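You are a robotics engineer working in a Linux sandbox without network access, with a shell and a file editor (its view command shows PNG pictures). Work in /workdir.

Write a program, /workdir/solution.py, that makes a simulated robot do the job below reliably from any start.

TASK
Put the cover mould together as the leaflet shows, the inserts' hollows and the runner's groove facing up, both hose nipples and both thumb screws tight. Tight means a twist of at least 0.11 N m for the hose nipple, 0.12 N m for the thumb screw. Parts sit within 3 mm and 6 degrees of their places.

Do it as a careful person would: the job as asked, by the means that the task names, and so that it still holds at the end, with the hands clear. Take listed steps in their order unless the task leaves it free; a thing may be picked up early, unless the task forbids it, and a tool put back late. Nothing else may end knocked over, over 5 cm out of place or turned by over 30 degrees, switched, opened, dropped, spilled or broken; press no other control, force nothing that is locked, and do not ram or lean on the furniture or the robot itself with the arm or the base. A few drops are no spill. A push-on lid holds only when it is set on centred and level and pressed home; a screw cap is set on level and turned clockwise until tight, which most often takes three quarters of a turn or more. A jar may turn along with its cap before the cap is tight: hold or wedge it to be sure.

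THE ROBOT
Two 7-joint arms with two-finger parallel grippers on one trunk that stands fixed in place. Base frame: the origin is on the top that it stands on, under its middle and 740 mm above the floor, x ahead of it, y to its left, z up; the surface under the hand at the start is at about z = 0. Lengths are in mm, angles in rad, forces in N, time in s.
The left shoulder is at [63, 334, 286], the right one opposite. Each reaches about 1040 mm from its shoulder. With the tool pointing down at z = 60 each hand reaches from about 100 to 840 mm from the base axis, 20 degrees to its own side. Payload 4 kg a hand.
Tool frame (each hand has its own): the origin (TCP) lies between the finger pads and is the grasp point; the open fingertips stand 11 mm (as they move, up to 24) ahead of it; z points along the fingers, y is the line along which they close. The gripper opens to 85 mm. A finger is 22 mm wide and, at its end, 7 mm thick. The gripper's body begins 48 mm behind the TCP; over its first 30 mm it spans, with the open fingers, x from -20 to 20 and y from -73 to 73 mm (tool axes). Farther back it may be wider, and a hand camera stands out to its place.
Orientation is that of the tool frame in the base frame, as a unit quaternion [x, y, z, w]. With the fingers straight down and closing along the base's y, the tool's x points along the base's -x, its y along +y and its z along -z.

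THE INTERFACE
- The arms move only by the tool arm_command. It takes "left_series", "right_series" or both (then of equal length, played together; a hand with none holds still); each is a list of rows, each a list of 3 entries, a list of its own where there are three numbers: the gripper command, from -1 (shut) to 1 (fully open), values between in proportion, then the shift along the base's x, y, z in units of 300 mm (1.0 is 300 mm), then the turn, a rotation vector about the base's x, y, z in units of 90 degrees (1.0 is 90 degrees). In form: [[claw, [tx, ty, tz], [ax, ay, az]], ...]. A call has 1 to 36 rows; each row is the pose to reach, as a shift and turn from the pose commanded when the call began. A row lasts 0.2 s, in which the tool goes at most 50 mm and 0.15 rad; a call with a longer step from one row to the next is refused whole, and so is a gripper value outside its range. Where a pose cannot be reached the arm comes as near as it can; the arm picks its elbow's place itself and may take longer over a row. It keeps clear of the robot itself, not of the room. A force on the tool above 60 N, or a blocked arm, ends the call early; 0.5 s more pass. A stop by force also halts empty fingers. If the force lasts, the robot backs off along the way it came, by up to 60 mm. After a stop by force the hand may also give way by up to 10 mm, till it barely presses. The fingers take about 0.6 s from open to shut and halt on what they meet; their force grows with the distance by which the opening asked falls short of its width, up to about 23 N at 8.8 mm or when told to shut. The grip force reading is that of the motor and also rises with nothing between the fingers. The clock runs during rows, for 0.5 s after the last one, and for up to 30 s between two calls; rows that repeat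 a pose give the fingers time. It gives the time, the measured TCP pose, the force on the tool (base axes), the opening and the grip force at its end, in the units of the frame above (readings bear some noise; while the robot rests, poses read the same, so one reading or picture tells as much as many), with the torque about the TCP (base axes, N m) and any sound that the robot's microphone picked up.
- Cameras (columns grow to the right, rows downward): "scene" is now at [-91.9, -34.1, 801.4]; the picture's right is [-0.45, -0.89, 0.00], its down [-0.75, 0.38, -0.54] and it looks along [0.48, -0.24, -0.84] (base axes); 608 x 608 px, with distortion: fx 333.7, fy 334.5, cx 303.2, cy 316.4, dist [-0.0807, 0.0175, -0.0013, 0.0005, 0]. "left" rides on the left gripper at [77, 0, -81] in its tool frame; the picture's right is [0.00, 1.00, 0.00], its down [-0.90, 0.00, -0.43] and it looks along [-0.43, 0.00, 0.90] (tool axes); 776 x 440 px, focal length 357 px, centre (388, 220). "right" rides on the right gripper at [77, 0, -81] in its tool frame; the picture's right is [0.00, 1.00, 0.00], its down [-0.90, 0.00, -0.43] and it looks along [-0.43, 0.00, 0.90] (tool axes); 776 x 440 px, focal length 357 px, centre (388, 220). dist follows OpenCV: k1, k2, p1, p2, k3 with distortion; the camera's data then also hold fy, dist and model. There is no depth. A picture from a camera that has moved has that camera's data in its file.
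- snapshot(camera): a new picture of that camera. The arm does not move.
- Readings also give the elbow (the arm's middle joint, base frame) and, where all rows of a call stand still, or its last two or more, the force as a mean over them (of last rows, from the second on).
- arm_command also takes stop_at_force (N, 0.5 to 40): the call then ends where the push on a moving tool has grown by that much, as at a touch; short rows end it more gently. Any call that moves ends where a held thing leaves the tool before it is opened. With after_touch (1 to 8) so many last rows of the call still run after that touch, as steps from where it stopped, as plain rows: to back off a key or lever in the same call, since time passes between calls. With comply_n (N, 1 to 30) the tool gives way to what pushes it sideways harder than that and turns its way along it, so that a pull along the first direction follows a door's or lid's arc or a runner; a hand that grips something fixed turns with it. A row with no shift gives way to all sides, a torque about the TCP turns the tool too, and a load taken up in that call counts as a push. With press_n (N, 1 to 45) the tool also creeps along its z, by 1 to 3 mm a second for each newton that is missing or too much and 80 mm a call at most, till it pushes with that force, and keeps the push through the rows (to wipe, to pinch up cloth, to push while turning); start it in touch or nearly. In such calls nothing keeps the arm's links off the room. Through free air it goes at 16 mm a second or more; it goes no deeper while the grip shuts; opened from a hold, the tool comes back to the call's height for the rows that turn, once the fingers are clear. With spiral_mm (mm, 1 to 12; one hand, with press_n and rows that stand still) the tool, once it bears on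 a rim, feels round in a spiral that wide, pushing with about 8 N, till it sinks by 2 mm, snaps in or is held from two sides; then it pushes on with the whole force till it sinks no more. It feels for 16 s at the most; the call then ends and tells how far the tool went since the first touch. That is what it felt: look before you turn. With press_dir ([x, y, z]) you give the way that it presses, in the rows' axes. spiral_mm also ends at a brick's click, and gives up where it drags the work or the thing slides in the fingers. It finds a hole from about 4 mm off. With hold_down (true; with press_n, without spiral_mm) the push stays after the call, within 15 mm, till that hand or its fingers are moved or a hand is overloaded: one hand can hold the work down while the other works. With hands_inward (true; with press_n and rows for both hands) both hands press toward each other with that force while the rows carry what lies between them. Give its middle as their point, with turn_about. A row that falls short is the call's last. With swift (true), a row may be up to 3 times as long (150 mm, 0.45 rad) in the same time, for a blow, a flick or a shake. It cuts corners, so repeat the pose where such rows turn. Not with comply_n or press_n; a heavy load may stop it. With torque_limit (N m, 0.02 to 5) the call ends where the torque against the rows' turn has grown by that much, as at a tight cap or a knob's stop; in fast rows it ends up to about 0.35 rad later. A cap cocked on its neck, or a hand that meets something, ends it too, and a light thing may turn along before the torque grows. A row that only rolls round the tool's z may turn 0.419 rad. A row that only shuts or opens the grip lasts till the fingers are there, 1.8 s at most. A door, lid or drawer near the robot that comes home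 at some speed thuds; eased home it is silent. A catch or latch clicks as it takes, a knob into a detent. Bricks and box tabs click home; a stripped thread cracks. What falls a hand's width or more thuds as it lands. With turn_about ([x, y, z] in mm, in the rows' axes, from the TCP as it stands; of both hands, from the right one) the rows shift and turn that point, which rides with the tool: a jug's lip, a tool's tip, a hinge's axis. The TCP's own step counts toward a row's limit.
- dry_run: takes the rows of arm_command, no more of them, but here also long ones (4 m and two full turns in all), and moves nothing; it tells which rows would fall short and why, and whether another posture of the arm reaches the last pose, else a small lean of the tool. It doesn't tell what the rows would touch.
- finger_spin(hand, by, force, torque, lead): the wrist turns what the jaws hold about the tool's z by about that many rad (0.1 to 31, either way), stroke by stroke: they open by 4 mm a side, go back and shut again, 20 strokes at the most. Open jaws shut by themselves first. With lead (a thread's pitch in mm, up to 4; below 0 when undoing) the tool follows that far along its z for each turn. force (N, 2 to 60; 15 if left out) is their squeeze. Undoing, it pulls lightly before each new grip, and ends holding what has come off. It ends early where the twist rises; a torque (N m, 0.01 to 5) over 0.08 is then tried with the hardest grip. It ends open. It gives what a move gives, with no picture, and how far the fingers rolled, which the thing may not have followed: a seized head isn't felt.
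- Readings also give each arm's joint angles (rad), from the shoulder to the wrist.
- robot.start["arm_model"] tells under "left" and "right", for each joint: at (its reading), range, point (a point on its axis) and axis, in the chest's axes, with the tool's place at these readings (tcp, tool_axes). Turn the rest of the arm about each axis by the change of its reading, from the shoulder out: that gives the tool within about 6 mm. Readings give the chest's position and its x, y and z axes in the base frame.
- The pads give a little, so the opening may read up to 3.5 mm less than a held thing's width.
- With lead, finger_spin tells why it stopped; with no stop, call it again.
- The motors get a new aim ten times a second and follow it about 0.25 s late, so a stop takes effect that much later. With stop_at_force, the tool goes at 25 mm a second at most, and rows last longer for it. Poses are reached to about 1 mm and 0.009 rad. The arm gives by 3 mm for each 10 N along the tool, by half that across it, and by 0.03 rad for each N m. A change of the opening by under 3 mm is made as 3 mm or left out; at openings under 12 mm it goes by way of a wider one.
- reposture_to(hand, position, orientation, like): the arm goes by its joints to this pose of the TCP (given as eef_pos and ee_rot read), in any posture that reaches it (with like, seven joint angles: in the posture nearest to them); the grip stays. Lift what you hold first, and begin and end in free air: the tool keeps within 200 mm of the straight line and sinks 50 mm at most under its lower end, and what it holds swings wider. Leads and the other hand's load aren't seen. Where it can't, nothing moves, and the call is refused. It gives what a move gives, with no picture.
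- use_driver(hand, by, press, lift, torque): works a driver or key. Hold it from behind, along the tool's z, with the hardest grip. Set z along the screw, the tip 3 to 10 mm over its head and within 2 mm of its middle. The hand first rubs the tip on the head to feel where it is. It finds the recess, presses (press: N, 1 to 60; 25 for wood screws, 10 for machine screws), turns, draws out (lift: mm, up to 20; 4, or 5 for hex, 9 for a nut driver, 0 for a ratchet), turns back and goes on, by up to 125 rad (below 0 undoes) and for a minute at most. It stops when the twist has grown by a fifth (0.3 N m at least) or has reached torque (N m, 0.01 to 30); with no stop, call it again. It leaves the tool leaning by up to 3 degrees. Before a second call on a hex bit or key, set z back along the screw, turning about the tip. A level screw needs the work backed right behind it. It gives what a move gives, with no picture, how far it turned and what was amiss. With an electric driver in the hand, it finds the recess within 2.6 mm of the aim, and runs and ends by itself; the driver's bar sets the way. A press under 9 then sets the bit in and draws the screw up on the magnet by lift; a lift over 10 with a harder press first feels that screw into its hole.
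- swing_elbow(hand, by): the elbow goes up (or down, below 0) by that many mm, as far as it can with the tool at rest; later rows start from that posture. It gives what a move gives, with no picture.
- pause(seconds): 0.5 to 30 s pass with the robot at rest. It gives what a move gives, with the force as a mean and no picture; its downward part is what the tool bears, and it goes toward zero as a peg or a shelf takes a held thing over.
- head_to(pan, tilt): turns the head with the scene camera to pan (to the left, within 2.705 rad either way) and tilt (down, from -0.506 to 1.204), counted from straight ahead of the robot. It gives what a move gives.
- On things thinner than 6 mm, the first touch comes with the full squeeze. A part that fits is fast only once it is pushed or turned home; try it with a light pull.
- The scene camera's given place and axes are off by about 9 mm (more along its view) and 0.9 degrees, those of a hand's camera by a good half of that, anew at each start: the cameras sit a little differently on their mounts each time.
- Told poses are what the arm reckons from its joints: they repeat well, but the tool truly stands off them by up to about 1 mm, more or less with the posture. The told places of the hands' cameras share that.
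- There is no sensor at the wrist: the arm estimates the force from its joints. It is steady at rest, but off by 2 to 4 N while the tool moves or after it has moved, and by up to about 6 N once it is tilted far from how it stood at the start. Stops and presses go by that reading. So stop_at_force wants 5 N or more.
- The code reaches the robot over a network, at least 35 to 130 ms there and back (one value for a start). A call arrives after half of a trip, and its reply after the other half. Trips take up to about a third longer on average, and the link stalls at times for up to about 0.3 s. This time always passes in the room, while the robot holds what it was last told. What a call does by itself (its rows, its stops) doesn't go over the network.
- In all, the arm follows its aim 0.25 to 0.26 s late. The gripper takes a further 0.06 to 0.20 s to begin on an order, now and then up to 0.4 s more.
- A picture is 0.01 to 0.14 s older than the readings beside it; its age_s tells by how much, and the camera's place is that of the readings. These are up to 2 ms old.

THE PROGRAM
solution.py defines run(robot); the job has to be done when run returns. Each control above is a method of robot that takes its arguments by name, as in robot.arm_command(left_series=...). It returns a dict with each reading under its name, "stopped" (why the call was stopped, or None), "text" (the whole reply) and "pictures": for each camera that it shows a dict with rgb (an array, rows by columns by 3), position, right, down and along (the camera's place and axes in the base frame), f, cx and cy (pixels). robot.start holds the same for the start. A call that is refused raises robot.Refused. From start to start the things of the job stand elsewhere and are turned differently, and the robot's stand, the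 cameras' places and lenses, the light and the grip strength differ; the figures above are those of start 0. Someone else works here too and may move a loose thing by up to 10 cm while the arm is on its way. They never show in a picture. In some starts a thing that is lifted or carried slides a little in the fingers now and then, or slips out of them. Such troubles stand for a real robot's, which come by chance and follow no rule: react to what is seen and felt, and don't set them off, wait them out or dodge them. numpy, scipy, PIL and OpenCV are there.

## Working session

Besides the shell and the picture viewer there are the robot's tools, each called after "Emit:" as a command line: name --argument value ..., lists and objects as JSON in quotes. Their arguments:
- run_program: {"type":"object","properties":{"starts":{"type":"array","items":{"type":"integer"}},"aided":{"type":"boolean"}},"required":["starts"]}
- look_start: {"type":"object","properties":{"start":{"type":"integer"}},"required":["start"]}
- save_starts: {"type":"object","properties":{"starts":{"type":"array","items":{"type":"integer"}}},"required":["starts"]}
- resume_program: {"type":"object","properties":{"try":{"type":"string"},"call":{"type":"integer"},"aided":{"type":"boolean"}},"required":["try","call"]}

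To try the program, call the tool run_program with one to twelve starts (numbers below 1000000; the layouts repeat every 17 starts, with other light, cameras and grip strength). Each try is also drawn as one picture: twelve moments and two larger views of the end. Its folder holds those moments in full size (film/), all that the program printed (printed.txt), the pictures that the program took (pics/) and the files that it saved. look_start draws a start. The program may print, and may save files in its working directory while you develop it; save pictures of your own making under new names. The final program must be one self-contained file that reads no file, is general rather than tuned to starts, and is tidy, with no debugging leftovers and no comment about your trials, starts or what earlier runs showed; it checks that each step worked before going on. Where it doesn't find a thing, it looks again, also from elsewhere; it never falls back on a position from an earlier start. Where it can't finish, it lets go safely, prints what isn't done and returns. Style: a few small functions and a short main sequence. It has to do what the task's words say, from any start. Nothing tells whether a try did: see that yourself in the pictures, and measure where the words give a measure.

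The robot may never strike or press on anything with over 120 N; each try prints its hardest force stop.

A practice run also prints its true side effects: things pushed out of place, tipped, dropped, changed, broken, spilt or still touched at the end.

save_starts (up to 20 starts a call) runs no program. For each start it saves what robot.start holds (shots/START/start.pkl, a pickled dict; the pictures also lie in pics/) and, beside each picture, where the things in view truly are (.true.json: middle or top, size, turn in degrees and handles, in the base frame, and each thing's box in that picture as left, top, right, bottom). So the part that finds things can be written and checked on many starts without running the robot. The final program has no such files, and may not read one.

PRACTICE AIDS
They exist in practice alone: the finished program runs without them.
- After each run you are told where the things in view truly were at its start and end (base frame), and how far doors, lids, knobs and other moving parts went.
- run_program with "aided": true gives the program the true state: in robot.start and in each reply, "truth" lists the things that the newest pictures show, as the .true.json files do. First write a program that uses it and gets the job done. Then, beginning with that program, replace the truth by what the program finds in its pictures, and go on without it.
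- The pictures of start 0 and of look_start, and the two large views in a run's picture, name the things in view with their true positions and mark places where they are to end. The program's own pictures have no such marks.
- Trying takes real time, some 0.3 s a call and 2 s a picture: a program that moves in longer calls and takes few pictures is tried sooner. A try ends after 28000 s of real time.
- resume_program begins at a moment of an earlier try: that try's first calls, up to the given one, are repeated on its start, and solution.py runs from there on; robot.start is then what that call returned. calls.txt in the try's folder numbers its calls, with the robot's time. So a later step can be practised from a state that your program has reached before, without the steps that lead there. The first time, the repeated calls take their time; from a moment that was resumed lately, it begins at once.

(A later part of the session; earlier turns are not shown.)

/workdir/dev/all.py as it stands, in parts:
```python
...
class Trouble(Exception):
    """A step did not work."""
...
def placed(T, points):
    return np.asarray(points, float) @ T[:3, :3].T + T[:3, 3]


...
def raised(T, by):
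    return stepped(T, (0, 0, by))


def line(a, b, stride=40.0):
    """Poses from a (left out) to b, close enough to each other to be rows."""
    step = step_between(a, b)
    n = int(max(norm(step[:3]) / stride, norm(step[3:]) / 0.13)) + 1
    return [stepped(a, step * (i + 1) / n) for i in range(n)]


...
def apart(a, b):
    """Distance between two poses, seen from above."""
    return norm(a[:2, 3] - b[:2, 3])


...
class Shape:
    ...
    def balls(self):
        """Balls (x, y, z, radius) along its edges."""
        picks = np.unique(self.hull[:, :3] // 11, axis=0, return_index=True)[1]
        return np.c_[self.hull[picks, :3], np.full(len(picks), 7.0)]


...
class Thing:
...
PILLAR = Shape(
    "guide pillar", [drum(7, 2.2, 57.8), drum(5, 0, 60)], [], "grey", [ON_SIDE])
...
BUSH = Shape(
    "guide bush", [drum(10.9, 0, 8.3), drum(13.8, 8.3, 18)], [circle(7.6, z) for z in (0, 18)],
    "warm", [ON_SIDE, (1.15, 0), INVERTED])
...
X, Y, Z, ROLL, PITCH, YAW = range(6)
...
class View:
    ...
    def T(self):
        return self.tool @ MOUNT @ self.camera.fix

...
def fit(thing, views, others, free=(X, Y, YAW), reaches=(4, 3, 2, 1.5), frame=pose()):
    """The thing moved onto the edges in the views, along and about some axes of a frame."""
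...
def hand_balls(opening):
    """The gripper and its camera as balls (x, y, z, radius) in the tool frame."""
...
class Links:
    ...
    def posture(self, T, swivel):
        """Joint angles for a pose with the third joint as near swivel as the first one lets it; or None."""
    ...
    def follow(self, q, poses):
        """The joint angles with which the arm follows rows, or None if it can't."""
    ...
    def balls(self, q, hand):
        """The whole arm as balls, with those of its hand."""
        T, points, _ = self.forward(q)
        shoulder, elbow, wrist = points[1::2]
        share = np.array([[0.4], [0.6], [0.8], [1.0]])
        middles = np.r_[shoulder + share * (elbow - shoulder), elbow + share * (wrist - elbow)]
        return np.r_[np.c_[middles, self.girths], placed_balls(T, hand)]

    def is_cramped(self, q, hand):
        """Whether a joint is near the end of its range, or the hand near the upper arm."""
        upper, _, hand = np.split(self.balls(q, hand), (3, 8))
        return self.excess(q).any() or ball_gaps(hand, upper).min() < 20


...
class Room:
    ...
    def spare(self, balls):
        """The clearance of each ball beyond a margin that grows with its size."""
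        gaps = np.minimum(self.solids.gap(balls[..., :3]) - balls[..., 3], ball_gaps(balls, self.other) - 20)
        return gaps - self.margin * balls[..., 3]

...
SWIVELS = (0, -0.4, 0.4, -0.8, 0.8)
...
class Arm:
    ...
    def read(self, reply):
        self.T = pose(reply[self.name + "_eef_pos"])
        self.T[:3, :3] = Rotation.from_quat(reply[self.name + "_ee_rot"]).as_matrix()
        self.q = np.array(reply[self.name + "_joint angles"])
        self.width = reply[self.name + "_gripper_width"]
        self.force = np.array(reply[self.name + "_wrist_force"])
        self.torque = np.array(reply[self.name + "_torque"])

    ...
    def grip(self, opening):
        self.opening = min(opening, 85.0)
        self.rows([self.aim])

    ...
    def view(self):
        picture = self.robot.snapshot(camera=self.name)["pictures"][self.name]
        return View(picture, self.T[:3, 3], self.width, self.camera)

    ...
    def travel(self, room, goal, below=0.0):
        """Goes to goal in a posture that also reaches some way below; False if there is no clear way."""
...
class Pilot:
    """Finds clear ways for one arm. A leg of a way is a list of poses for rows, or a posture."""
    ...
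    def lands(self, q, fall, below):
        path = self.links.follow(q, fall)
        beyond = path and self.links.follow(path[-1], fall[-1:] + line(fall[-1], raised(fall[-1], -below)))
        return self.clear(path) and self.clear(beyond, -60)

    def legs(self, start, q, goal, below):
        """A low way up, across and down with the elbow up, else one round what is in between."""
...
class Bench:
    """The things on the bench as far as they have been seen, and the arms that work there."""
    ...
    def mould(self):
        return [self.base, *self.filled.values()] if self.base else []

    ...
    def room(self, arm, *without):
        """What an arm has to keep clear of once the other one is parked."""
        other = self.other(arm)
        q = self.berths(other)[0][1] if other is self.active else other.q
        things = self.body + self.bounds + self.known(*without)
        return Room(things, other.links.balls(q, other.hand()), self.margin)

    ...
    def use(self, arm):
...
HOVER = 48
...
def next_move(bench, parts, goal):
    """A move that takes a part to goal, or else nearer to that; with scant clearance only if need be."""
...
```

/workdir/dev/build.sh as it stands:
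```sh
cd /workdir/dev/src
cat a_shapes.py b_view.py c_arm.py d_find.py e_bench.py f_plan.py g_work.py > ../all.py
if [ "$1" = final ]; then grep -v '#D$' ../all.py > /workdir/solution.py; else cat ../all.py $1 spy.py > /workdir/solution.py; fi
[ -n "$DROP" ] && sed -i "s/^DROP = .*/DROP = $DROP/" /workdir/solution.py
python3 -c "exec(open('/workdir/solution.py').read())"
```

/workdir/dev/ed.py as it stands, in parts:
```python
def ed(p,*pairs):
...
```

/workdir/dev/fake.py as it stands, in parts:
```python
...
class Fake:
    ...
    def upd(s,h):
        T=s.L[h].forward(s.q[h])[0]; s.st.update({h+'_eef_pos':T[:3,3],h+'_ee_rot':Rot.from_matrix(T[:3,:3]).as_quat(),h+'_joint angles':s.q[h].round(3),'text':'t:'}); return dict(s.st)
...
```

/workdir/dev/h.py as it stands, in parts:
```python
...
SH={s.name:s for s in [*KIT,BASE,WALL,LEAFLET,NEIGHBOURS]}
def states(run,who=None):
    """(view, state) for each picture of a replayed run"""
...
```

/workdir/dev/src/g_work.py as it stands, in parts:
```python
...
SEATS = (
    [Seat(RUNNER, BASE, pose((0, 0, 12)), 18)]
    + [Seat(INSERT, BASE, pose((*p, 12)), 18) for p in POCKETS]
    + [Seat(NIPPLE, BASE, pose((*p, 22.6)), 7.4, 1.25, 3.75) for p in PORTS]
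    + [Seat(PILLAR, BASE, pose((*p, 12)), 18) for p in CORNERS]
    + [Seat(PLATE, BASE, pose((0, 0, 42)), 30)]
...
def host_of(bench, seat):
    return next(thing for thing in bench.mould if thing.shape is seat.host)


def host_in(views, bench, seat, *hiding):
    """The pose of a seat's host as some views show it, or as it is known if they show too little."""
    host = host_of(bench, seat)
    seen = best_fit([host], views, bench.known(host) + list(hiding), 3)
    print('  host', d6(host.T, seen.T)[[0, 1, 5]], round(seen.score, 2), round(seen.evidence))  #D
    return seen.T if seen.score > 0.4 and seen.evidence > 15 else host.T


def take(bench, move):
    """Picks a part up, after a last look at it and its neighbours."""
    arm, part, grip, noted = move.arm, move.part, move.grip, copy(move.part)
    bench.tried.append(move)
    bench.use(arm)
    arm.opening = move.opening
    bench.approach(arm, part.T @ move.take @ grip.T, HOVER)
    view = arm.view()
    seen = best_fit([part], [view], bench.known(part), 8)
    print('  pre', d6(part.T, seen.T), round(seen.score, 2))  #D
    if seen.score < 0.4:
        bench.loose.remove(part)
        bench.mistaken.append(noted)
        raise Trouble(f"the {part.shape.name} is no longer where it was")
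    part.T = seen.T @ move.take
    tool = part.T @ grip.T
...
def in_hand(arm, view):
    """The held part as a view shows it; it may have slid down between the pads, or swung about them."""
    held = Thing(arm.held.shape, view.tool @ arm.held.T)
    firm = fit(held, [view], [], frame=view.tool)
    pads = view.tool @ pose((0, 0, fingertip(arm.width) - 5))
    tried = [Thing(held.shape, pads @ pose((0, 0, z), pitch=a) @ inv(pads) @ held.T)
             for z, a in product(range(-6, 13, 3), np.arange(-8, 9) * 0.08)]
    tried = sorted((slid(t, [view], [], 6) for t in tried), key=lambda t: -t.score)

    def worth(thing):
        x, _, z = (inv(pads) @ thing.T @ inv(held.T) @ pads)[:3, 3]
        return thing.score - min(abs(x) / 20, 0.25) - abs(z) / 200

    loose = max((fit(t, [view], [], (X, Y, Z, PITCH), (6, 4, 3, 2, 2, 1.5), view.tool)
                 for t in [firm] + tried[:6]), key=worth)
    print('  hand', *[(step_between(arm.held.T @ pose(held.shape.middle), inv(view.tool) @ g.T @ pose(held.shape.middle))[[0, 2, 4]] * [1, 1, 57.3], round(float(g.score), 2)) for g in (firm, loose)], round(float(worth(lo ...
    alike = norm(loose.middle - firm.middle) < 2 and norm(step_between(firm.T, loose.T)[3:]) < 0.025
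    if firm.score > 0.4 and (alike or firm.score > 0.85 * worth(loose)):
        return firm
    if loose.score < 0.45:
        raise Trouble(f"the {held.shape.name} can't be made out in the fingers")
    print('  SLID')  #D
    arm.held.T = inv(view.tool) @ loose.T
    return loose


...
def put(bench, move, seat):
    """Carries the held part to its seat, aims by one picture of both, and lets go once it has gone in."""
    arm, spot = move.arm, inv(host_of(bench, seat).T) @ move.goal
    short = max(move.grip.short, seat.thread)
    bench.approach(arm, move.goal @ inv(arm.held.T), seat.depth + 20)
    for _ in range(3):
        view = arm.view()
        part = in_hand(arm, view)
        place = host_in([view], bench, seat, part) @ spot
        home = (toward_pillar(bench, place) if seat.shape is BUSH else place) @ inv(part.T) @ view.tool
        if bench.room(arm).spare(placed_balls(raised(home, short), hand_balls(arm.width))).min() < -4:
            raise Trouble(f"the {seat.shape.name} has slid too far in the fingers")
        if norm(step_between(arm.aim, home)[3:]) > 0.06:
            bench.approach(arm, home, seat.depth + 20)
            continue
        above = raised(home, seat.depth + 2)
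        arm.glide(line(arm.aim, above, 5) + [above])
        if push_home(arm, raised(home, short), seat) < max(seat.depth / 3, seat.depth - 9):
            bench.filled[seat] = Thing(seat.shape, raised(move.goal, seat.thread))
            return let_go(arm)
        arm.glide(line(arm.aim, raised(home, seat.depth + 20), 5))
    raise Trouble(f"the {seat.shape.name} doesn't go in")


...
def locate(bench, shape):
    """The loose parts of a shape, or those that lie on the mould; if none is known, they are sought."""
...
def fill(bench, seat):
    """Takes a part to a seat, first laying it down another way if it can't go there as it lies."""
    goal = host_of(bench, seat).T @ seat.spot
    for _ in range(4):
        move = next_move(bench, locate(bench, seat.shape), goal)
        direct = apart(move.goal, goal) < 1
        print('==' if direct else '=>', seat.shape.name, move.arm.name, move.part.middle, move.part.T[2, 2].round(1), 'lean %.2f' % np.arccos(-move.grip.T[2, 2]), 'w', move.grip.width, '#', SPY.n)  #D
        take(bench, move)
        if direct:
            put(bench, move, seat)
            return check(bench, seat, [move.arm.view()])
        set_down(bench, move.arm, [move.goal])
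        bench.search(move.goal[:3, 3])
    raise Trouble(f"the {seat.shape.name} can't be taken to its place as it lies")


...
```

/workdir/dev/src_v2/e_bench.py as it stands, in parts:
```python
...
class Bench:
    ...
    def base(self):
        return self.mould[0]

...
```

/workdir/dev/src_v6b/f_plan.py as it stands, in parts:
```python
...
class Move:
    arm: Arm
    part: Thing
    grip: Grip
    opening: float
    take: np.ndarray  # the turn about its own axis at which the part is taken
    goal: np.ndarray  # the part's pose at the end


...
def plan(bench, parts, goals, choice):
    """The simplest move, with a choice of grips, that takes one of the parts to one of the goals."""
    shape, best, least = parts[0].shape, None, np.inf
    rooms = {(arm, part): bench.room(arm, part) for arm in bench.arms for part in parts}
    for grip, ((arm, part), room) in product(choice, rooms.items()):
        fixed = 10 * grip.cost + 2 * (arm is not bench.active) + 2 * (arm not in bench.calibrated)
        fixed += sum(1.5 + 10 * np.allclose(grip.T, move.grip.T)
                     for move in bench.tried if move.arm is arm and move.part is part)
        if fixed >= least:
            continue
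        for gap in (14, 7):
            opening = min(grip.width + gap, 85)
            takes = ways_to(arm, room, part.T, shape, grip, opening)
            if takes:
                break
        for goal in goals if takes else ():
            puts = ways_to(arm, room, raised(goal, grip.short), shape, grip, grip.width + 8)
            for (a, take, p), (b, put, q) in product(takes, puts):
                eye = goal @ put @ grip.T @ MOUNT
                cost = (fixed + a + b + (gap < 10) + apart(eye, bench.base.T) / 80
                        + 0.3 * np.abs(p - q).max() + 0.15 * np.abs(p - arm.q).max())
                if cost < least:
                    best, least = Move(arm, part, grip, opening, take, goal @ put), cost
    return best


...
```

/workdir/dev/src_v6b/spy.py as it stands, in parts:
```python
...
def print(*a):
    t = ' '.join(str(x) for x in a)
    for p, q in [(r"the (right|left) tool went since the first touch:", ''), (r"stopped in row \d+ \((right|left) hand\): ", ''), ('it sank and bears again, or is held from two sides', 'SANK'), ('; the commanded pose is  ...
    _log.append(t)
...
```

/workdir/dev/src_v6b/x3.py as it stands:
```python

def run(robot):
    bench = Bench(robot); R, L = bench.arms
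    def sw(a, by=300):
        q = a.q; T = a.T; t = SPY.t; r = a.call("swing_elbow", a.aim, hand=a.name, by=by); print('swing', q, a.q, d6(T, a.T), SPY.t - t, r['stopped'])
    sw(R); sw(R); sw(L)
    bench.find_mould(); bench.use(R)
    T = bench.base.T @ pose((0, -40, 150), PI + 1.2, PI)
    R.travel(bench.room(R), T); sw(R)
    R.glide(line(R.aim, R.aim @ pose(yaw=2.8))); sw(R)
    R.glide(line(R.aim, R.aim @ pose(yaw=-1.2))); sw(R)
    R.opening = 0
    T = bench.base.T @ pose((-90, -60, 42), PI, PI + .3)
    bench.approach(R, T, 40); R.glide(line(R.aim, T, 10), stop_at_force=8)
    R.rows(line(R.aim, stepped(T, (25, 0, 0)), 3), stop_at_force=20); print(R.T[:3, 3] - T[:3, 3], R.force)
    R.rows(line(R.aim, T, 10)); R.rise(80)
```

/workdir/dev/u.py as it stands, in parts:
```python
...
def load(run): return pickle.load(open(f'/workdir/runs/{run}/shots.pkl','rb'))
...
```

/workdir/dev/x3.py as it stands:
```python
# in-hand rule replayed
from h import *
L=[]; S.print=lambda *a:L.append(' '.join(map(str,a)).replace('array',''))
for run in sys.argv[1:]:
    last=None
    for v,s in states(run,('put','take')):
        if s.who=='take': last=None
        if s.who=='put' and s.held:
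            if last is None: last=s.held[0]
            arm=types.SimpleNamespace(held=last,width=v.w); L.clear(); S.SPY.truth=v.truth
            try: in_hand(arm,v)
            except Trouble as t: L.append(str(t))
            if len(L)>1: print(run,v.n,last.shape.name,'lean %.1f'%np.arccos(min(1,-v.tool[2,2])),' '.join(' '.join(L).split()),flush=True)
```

```bash
cd /workdir/dev; cat > x4.py <<'E'
from h import *
for run in sys.argv[1:]:
    st=pickle.load(open(f'/workdir/runs/{run}/states.pkl','rb'))
    ns=[n for n,s in st.items() if s['who']=='look' and any(a=='top plate' for a,_ in s['mould']) and sum(a=='guide bush' for a,_ in s['mould'])<4][:30]
    V=[]
    for v,s in states(run,ns) if ns else ():
        c=placed(s.mould[0].T,(0,0,40))
        if norm(placed(v.T,(0,-25,250))-c)<15: V.append(v)
        else: V=[]
        if len(V)==3:
            known=s.mould+s.loose; out=[]
            for p in s.mould:
                if p.shape is PILLAR and all(apart(t.T,p.T)>40 for t in s.mould if t.shape is BUSH):
                    seen=fit(p,V,[t for t in known if t is not p]); out.append('%.1f %.2f %d'%(apart(seen.T,p.T),seen.score,seen.sight))
            print(run,v.n,out,flush=True); V=[]
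E
(OMP_NUM_THREADS=1 timeout 560 python3 x4.py $(cd ../runs; ls -d 021* 019*) > o1 2>&1 &  OMP_NUM_THREADS=1 timeout 560 python3 x4.py $(cd ../runs; ls -d 023*) > o2 2>&1; wait); cat o1 o2
cat > x5.py <<'E'
# the "no clear way" case
from h import *
run,n=sys.argv[1],int(sys.argv[2]); sd=int(run.split('start')[1])
st=pickle.load(open(f'/workdir/runs/{run}/states.pkl','rb')); s=st[max(k for k in st if k<=n)]
F=Fake(sd%17,S); b=Bench(F); T=lambda k:[Thing(SH[a],M) for a,M in s[k]]
b.base,*fl=T('mould'); b.filled=dict(zip(SEATS,fl)); b.loose=T('loose'); b.bounds=T('bounds'); r,l=b.arms; b.active=r; b.calibrated={r:b.base.T}
for a,q in zip(b.arms,s['q']): F.q[a.name]=q; a.read(F.upd(a.name)); a.aim=a.T
seat=SEATS[len(fl)]; goal=host_of(b,seat).T@seat.spot
for _ in range(7):
    t=time.time(); m=next_move(b,[p for p in b.loose if p.shape is seat.shape],goal); b.tried.append(m); a=m.arm
    tool=m.part.T@m.take@m.grip.T; g=raised(tool,HOVER); room=b.room(a); t1=time.time()
    for w in (85,m.opening):
        P=Pilot(a.links,hand_balls(w),room,12); legs=P.legs(a.aim,a.q,g,HOVER)
        print(a.name,w,tool[:3,3],tool[:3,2],len(legs),'%.1f %.1f'%(t1-t,time.time()-t1))
    for sw in SWIVELS:
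        q=a.links.posture(g,sw)
        if q is not None:
            p=a.links.follow(q,[g]+line(g,tool)); B=room.spare(a.links.balls(q,hand_balls(m.opening)))
            print('   ',sw,q,'spare %.0f b%d'%(B.min(),B.argmin()),p and p[-1],P.lands(q,[g],HOVER),a.links.is_cramped(q,P.hand))
E
OMP_NUM_THREADS=1 timeout 400 python3 x5.py 023_start84 456
```

```text
019_start41 558 ['0.3 0.86 201', '0.2 0.86 202', '0.5 0.88 201']
019_start41 620 ['0.4 0.89 202']
019_start41 653 ['0.4 0.86 202']
019_start50 474 ['0.2 0.91 201', '0.4 0.92 202']
019_start50 534 ['0.2 0.90 202']
019_start50 564 ['0.2 0.89 202']
021_start61 417 ['0.4 0.76 202', '0.2 0.68 202', '1.0 0.73 202']
021_start62 541 ['0.6 0.76 200', '0.9 0.78 202', '0.5 0.77 202']
023_start66 451 ['0.1 0.83 202', '0.5 0.88 201']
023_start77 467 ['0.6 0.81 201', '0.5 0.91 202', '0.9 0.86 202']
023_start77 532 ['0.8 0.82 201']
023_start77 562 ['0.7 0.83 201']
023_start77 592 ['0.7 0.81 201']
023_start80 447 ['0.6 0.83 201', '0.2 0.81 202']
023_start84 482 ['0.3 0.85 202']
023_start84 506 ['0.4 0.88 202']
023_start84 532 ['0.4 0.90 202']
023_start84 556 ['0.4 0.85 202']
023_start84 582 ['0.3 0.90 202']
023_start86 511 ['0.5 0.18 202', '0.3 0.73 202']
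023_start86 571 ['0.5 0.23 202', '0.5 0.82 202']
023_start86 631 ['0.1 0.20 200', '0.5 0.72 202']
023_start86 703 ['1.0 0.28 202', '0.4 0.74 202']
right 85 [  96.29 -478.62   30.55] [-0.68 -0.23 -0.7 ] 0 1.7 0.2
right 41.6 [  96.29 -478.62   30.55] [-0.68 -0.23 -0.7 ] 0 1.7 0.4
    -0.8 [ 0.26  0.87  0.8   2.49 -0.03  0.57 -2.27] spare 7 b27 None False False
    0.8 [-0.86  0.87 -0.8   2.49  0.9   1.18  2.61] spare -122 b3 [-0.8   1.05 -0.68  2.46  1.07  1.12  2.47] False False
right 85 [  96.29 -478.62   27.55] [-0.68 -0.23 -0.7 ] 0 1.5 0.1
right 41.6 [  96.29 -478.62   27.55] [-0.68 -0.23 -0.7 ] 0 1.5 0.2
    -0.8 [ 0.26  0.88  0.8   2.49 -0.05  0.56 -2.25] spare 7 b27 None False False
    0.8 [-0.86  0.88 -0.8   2.49  0.91  1.18  2.6 ] spare -125 b3 [-0.8   1.07 -0.68  2.46  1.09  1.12  2.46] False False
right 85 [  98.26 -477.94   27.55] [-0.68 -0.23 -0.7 ] 0 1.3 0.1
right 41.6 [  98.26 -477.94   27.55] [-0.68 -0.23 -0.7 ] 3 1.3 0.7
    -0.8 [ 0.27  0.88  0.8   2.48 -0.05  0.57 -2.26] spare 8 b27 None False False
    0.8 [-0.86  0.88 -0.8   2.48  0.91  1.19  2.6 ] spare -124 b3 [-0.79  1.06 -0.68  2.45  1.08  1.12  2.47] False False
right 85 [  97.97 -478.04   31.22] [-0.8  -0.28 -0.54] 0 1.3 0.1
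right 41.6 [  97.97 -478.04   31.22] [-0.8  -0.28 -0.54] 3 1.3 0.5
    -0.8 [ 0.35  1.07  0.8   2.37 -0.09  0.74 -2.29] spare 10 b27 [ 0.31  1.18  0.71  2.36 -0.16  0.64 -2.3 ] True False
    0.8 [-0.79  1.07 -0.8   2.37  0.85  1.39  2.52] spare -140 b3 [-0.75  1.22 -0.7   2.32  0.98  1.33  2.45] False False
right 85 [ 100.24 -477.26   27.55] [-0.68 -0.23 -0.7 ] 0 1.3 0.1
right 41.6 [ 100.24 -477.26   27.55] [-0.68 -0.23 -0.7 ] 3 1.3 0.9
    -0.8 [ 0.27  0.88  0.8   2.47 -0.06  0.58 -2.26] spare 8 b27 [ 0.2   1.01  0.68  2.48 -0.14  0.44 -2.26] True False
    0.8 [-0.85  0.88 -0.8   2.47  0.9   1.19  2.6 ] spare -123 b3 [-0.79  1.06 -0.68  2.45  1.07  1.12  2.47] False False
left 85 [  96.03 -474.16   31.22] [-0.7  -0.47 -0.54] 5 2.1 2.1
left 41.6 [  96.03 -474.16   31.22] [-0.7  -0.47 -0.54] 5 2.1 4.0
    0 [ 1.21  1.38  0.    0.58 -1.09  1.18  1.79] spare 16 b38 [ 1.2   1.47 -0.01  0.53 -1.1   1.16  1.83] True False
    -0.4 [ 1.11  1.4  -0.4   0.58 -0.68  1.08  1.7 ] spare 15 b38 [ 1.12  1.5  -0.4   0.52 -0.68  1.07  1.75] True False
    0.4 [ 1.3   1.4   0.4   0.58 -1.48  1.3   1.83] spare 17 b38 [ 1.29  1.47  0.39  0.54 -1.49  1.28  1.87] True False
    -0.8 [ 1.03  1.45 -0.8   0.58 -0.23  1.02  1.57] spare 15 b7 [ 1.05  1.56 -0.8   0.51 -0.23  1.01  1.63] True False
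    0.8 [ 1.38  1.45  0.8   0.58  1.29 -1.43 -1.32] spare 7 b2 [ 1.38  1.52  0.79  0.55  1.27 -1.4  -1.29] True False
right 85 [  97.97 -478.04   28.22] [-0.8  -0.28 -0.54] 0 2.3 0.2
right 41.6 [  97.97 -478.04   28.22] [-0.8  -0.28 -0.54] 3 2.3 0.7
    -0.8 [ 0.35  1.08  0.8   2.37 -0.1   0.73 -2.28] spare 10 b27 [ 0.31  1.19  0.71  2.35 -0.18  0.64 -2.29] True False
    0.8 [-0.79  1.08 -0.8   2.37  0.86  1.39  2.51] spare -142 b3 [-0.75  1.24 -0.7   2.32  0.99  1.33  2.44] False False
```

```bash
cd /workdir/runs; grep -h "^calib" 02[13]*/log.txt | cut -c1-60 | paste - - | head -24; grep -B5 -A2 "pressed 8 .* 18.1 " 021_start61/log.txt | cut -c1-140;  grep -B7 -A2 "pressed 8 .* 18.01 " 023_start80/log.txt | cut -c1-140
```

```text
calib right 5 [299.57 -20.45 0 ] -0.0011 0.93 [ 1.15 5.4 3.2	calib left 5 [299.73 -19.84 0 ] 0.0017 0.93 [-2.13 3.93 -3.2
calib right 5 [300.94 -20.2 0 ] 0.0001 0.89 [ 0.99 -1.34 -4.	calib left 5 [299.69 -19.59 0 ] 0.0011 0.92 [ 4.77 -1.77 -0.
calib right 5 [300.16 -19.91 0 ] -0.0017 0.98 [-1.5 -4.19 0.	calib left 5 [299.94 -19.86 0 ] 0.0018 0.94 [-1.94 5.75 -7.0
calib right 5 [ 299.99 -219.41 0 ] 0.0027 0.91 [ 3.7 -0.11 0	calib left 5 [ 299.84 -220.33 0 ] 0.0003 0.88 [ 2.43 3.27 1.
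calib right 5 [ 300.64 -219.29 0 ] 0.0019 0.95 [-0.42 1.88 2	calib left 5 [ 300.03 -219.65 0 ] -0.001 0.86 [ 1.27 3.84 -5
calib right 5 [ 200.64 -119.33 0 ] -0.0005 0.92 [ 3.08 6.54 	calib left 5 [ 199.74 -119.87 0 ] -0.0004 0.9 [-4.63 6.51 -4
calib right 5 [300.23 -19.88 0 ] -0.0002 0.94 [-3.11 0.97 -9	calib left 5 [300.36 -19.95 0 ] -0.0014 0.92 [-0.53 -0.32 2.
calib right 5 [ 200.63 -469.97 0 ] -0.0002 0.97 [-1.12 -1.37	calib left 5 [ 200.01 -470.37 0 ] -0.0004 0.91 [ 3.87 3.01 3
calib right 5 [ 250.57 -520.47 0 ] -0.0011 0.87 [-3.16 -0.63	calib left 5 [ 250.3 -520.06 0 ] 0.0008 0.86 [ 3.33 3.13 1.6
calib right 5 [ 299.14 -469.64 0 ] 0.0031 0.83 [ 0.95 0.83 6	calib left 5 [ 299.91 -470.17 0 ] 0.0012 0.91 [ 4.18 5.49 0.
calib right 5 [ 299.91 -319.89 0 ] -0.0008 0.94 [ 1.44 3.24 	calib right 5 [ 299.18 -220.11 0 ] -0.0012 0.87 [ 4.91 3.97 
calib left 5 [ 300.21 -219.47 0 ] -0.0007 0.85 [ 1.74 0.81 2	calib right 5 [ 300.33 -119.52 0 ] -0.0016 0.95 [ 0.51 0.73 
calib right 5 [299.83 -20.05 0 ] 0.0002 0.96 [ 0.79 3.6 4.61	calib left 5 [299.78 -19.75 0 ] 0.0002 0.93 [ -0.52 0.54 -10
calib right 5 [ 300.49 -319.52 0 ] 0.0026 0.93 [ 2.93 -3.46 	calib right 5 [300.32 -19.71 0 ] 0.0023 0.97 [ 0.28 4.49 -4.
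calib left 5 [300.18 -19.57 0 ] 0.0004 0.95 [-0.46 2.49 16.0	calib right 5 [ 299.4 -219.24 0 ] 0.0006 0.96 [-6.81 -0.65 0
calib left 5 [ 299.96 -220.3 0 ] -0.0009 0.84 [-5.93 -3.62 0	calib right 5 [ 200.8 -119.38 0 ] -0.0007 0.97 [-3.83 -6.48 
calib left 5 [ 200.08 -119.63 0 ] -0.003 0.87 [ 2.56 5.3 0.4	calib right 5 [299.86 -18.74 0 ] 0.0038 0.95 [-5.52 -1.93 2.
calib left 5 [299.48 -19.64 0 ] 0.0015 0.88 [-3.22 -1.02 4.3	calib right 5 [299.98 -20. 0 ] -0.0001 0.94 [ 2.04 0.39 2.21
calib left 5 [300.03 -19.93 0 ] 0.0017 0.92 [ 3.48 5.06 -4.7	
== runner bar left [543.7 253.12 15. ] 1.0 lean 0.00 w 14 # 56
calib left 5 [299.69 -19.59 0 ] 0.0011 0.92 [ 4.77 -1.77 -0.53 0 -0.32 -0.27]
  pre [ 2.13 1.02 0 0 0 0.13] 0.8
  hand (([-0.4, 0 , 0 ]), 0.74) (([-0.36, 0.12, -0.84]), 0.86) 14.0 []
  host [0.07 0.07 0 ] 0.92 391
  pressed 8 [ 0.3 -0.07 18.1 0 -0.34 0 ] [-0.5 0.7 5.6] 14.0
   #96 arm_command {'press_n': 15, 'spiral_mm': 2.5} 4.7s [' [-2.3, 0.8, -17.8]', 'SANK']
  pressed 15 [-1.9 0.53 0.4 -0.11 0.68 -0.23] [ 0.6 0 -0.9] 14.0
  spun 19.06 0.2
  host [-0.48 -0.45 -0.1 ] 0.93 196
  seat 0.0 [-0.43 -0.12 0 ] 0.87 []
== guide pillar right [ 309.65 -411.87 34. ] 1.0 lean 0.20 w 14 # 273
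  pre [ 0.2 0.52 0 0 0 0 ] 0.9
  hand (([ 1.94, 0 , 0 ]), 0.74) (([ 0.88, 1.05, -0.15]), 0.8) 13.7 []
  host [ 0.16 -0.33 0.03] 0.93 156
  pressed 8 [ 0.12 1.36 18.01 0.35 -0.1 0.12] [-2.1 2.7 7.4] 13.7
   #292 arm_command {'press_n': 15, 'spiral_mm': 2.5} 2.8s [' [-0.3, 1.9, -16.2]', 'SANK']
  pressed 15 [-0.28 3.36 1.71 -1.6 0.1 0.16] [ 0.5 -2.5 2.1] 13.7
```

```bash
cd /workdir/runs; python3 - <<'E'
import glob,re,numpy as np
X=[]
for f in sorted(glob.glob('01[7-9]*/log.txt')+glob.glob('02*/log.txt')):
    L=open(f).read().split('\n')
    for i,l in enumerate(L):
        if l.startswith('=='): cur=l
        m=re.match(r'\s+hand \(\(\[\s*([-\d.]+)',l)
        if m:
            x=float(m[1]); X.append(x)
            if abs(x)>1.0 and 'SLID' not in L[i+1]:
                print(f[:11],re.sub(r'\[.*\]','',cur)[3:50],l[6:75],'|',[re.sub(r'pressed|\s+',' ',k)[:36] for k in L[i+1:i+7] if 'pressed' in k][:2])
X=np.array(X); print(len(X),np.median(X),np.percentile(abs(X),[50,90,95,99]))
E
```

```text
017_start35 guide pillar right  1.0 lean 0.00 w 14 # 361  (([ 2.31, 0 , 0 ]), 0.88) (([1.18, 1.47, 0.29]), 0.93) 13.7 [(([0.17 | ['   {} [ 0.45 -0.54 2.9 -0.19 -0.17 -', "   {'spiral_mm': 2.5} [ 2.15 -1.74 2"]
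019_start39 guide bush right  1.0 lean 0.10 w 27.6 # 407  (([1.11, 0 , 0 ]), 0.69) (([-1.17, 2.48, -2.91]), 0.79) 28.1 [(([ 0. | ['   {} [ 0.04 0.18 4.69 -0.05 0.03 0.', "   {'spiral_mm': 2.5} [-1.16 2.78 0."]
021_start61 guide pillar right  1.0 lean 0.00 w 14 # 268  (([ 1.9, 0 , 0 ]), 0.82) (([1.63, 0.39, 0.17]), 0.83) 13.6 [] | ['   8 [ 0.45 0.89 2.4 0.06 -0.1 0.04]', '   15 [-1.05 2.79 2.2 -1.21 -1.09 0.']
021_start61 guide bush right  1.0 lean 0.00 w 27.6 # 434  (([1.4, 0 , 0 ]), 0.69) (([ 0.02, 1.85, -1.59]), 0.8) 27.2 [] | ['   8 [-0.15 0.5 2.4 0.06 0.1 -0.07] ', '   15 [2.25 2.4 2.4 0.3 0.75 0.19] [']
021_start72 guide pillar right  1.0 lean 0.00 w 14 # 313  (([1.16, 0 , 0 ]), 0.82) (([1.06, 0.28, 0.42]), 0.84) 13.4 [] | ['   8 [-0.12 -0.04 1.7 -0.04 0.11 -0.', '   15 [ 1.28 1.16 1.4 0.06 0.15 -0.6']
023_start80 guide pillar right  1.0 lean 0.20 w 14 # 273  (([ 1.94, 0 , 0 ]), 0.74) (([ 0.88, 1.05, -0.15]), 0.8) 13.7 [] | ['   8 [ 0.12 1.36 18.01 0.35 -0.1 0.1', '   15 [-0.28 3.36 1.71 -1.6 0.1 0.16']
760 0.04 [0.21   0.541  0.71   1.1305]
```

```bash
cd /workdir/dev; cat > e3.py <<'E'
from ed import ed
ed('f_plan.py',
'''    take: np.ndarray  # the turn about its own axis at which the part is taken
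''','''    take: np.ndarray  # the turn about its own axis at which the part is taken
    put: np.ndarray  # the one at which it is put
''',
'Move(arm, part, grip, opening, take, goal @ put)','Move(arm, part, grip, opening, take, put, goal @ put)')
ed('g_work.py',
('def take(', '    view = arm.view()'),
'''def go_for(bench, parts, goal):
    """Plans a move for one of some parts, and brings the open hand over that part."""
    for _ in range(6):
        move = next_move(bench, parts, goal)
        arm, tool = move.arm, move.part.T @ move.take @ move.grip.T
        bench.tried.append(move)
        bench.use(arm)
        arm.grip(move.opening)
        if arm.travel(bench.room(arm), raised(tool, HOVER), HOVER):
            return move
        print('NOWAY', arm.name, tool[:3, 3])  #D
    raise Trouble(f"there is no clear way to the {parts[0].shape.name}")


def take(bench, move):
    """Picks up the part under the hand, after a last look at it and its neighbours."""
    arm, part, grip, noted = move.arm, move.part, move.grip, copy(move.part)
''',
'''    arm, spot = move.arm, inv(host_of(bench, seat).T) @ move.goal
    short = max(move.grip.short, seat.thread)
''','''    arm, short = move.arm, max(move.grip.short, seat.thread)
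''',
'host_in([view], bench, seat, part) @ spot','host_in([view], bench, seat, part) @ seat.spot @ move.put',
'Thing(seat.shape, raised(move.goal, seat.thread))','Thing(seat.shape, raised(place, seat.thread))',
'''        move = next_move(bench, locate(bench, seat.shape), goal)
''','''        move = go_for(bench, locate(bench, seat.shape), goal)
''',
'''    firm = fit(held, [view], [], frame=view.tool)
''','''    firm = fit(held, [view], [], frame=view.tool)
    if (firm.middle - held.middle) @ view.tool[:3, 0] > 0.95:  # how a short slide looks to the camera
        firm = fit(held, [view], [], (Y, Z, YAW), (7, 5, 3, 2, 1.5), view.tool)
''')
E
python3 e3.py; sh build.sh; sed -i 's/if len(L)>1:/if len(L)>1 or abs(float(L[0].split(",")[1]))>.1:/' x3.py
(OMP_NUM_THREADS=1 timeout 500 python3 x3.py 017_start35 019_start39 021_start61 > o1 2>&1 &  OMP_NUM_THREADS=1 timeout 500 python3 x3.py 021_start72 023_start80 021_start74 021_start69 019_start41 > o2 2>&1; wait); cat o1 o2
```

```text
017_start35 136 cavity insert lean 0.0 hand (([ 0.48, 0. , -0. ]), 0.25) (([0.12, 8.51, 0.77]), 0.94) 0.9 19.9 [(([-0.1 , 0.05, 8.71]), 1)] SLID
017_start35 372 guide pillar lean 0.0 hand (([0. , 2.61, 0. ]), 0.83) (([1.18, 1.47, 0.29]), 0.93) 0.87 13.7 [(([0.17, 0.5 , 2.6 ]), 0)]
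019_start39 419 guide bush lean 0.1 hand (([-0. , 1.3, -0. ]), 0.76) (([-1.17, 2.48, -2.91]), 0.79) 0.73 28.1 [(([ 0.32, -0.07, 0.67]), 0)]
019_start39 569 thumb screw lean 0.8 hand (([0. , 1.21, 0. ]), 0.83) (([ 0.08, 1.11, -0.09]), 0.83) 0.82 17.7 []
021_start61 279 guide pillar lean 0.0 hand (([0. , 2.1, 0. ]), 0.73) (([1.63, 0.39, 0.17]), 0.83) 0.75 13.6 []
021_start61 445 guide bush lean 0.0 hand (([ 0. , 1.88, -0. ]), 0.67) (([ 0.01, 1.87, -1.61]), 0.8) 0.78 27.2 []
021_start72 113 cavity insert lean 0.1 hand (([ 0. , 0.62, -0. ]), 0.82) (([ 0.37, 0.51, -0.68]), 0.97) 0.94 19.8 []
021_start72 208 cavity insert lean 0.0 hand (([-0.58, 0. , 0. ]), 0.48) (([-0.92, 0.96, 2.41]), 0.92) 0.85 19.8 [] SLID
021_start72 324 guide pillar lean 0.0 hand (([0. , 1.19, 0. ]), 0.72) (([1.06, 0.28, 0.42]), 0.84) 0.79 13.4 []
021_start72 401 top plate lean 0.0 hand (([-0.18, 0. , -0. ]), 0.06) (([-0.41, 6.91, 0.44]), 0.85) 0.79 44.2 [] SLID
021_start72 433 guide bush lean 0.2 hand (([0.39, 0. , 0. ]), 0.5) (([-0.06, 1.66, 2.76]), 0.75) 0.72 27.2 [] SLID
023_start80 289 guide pillar lean 0.2 hand (([0. , 2.08, 0. ]), 0.77) (([0.74, 1.28, 0. ]), 0.78) 0.74 13.7 []
021_start74 149 cavity insert lean 0.8 hand (([0. , 0.57, 0. ]), 0.74) (([1.31, 0.4 , 4.9 ]), 0.83) 0.8 19.8 []
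021_start74 153 cavity insert lean 0.7 hand (([0. , 0.54, 0. ]), 0.7) (([1.31, 0.44, 5.13]), 0.89) 0.87 19.8 [] SLID
021_start69 298 hose nipple lean 1.0 hand (([-0. , 1.52, 0. ]), 0.87) (([-1.3 , 3. , 0.34]), 0.98) 0.9 21.7 []
019_start41 698 locating ring lean 0.0 hand (([ 0. , 3.46, -0. ]), 0.7) (([ 0.94, 2.59, -0.56]), 0.97) 0.91 57.1 [(([0.55, 0.15, 3.4 ]), 0)]
```

```bash
cd /workdir/dev; (OMP_NUM_THREADS=1 timeout 500 python3 sim.py 16 1 9 > o1 2>&1 &  OMP_NUM_THREADS=1 timeout 500 python3 sim.py 12 11 4 > o2 2>&1; wait); cat o1 o2; rm -rf src_v6b; cp -r src src_v7; sh build.sh; df -h /workdir | tail -1
```

```text
16 t 3638 cpu 63 rep 125 left 3 wall 9 swivel 0.8 0 NOTDONE 0 ['NOWAY right [ 0.57  0.77 -0.4   1.82  0.32  1.43 -0.12] [ 252.38 -186.95  123.55] [  96.29 -478.62   78.55] 0.1', 'NOWAY right [  96.29 -478.62   30.55]']
1 t 3692 cpu 60 rep 142 left 3 wall 7 swivel 1.3 2 NOTDONE 0 []
9 t 3548 cpu 25 rep 100 left 2 wall 6 swivel 0.7 0 NOTDONE 0 []
12 t 3641 cpu 42 rep 117 left 1 wall 11 swivel 0.7 1 NOTDONE 0 []
11 t 3647 cpu 41 rep 109 left 4 wall 6 swivel 0.7 2 NOTDONE 0 []
4 t 3621 cpu 34 rep 108 left 0 wall 6 swivel 0.8 1 NOTDONE 0 []
/dev/vda        252G  8.4G   73G  11% /
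```

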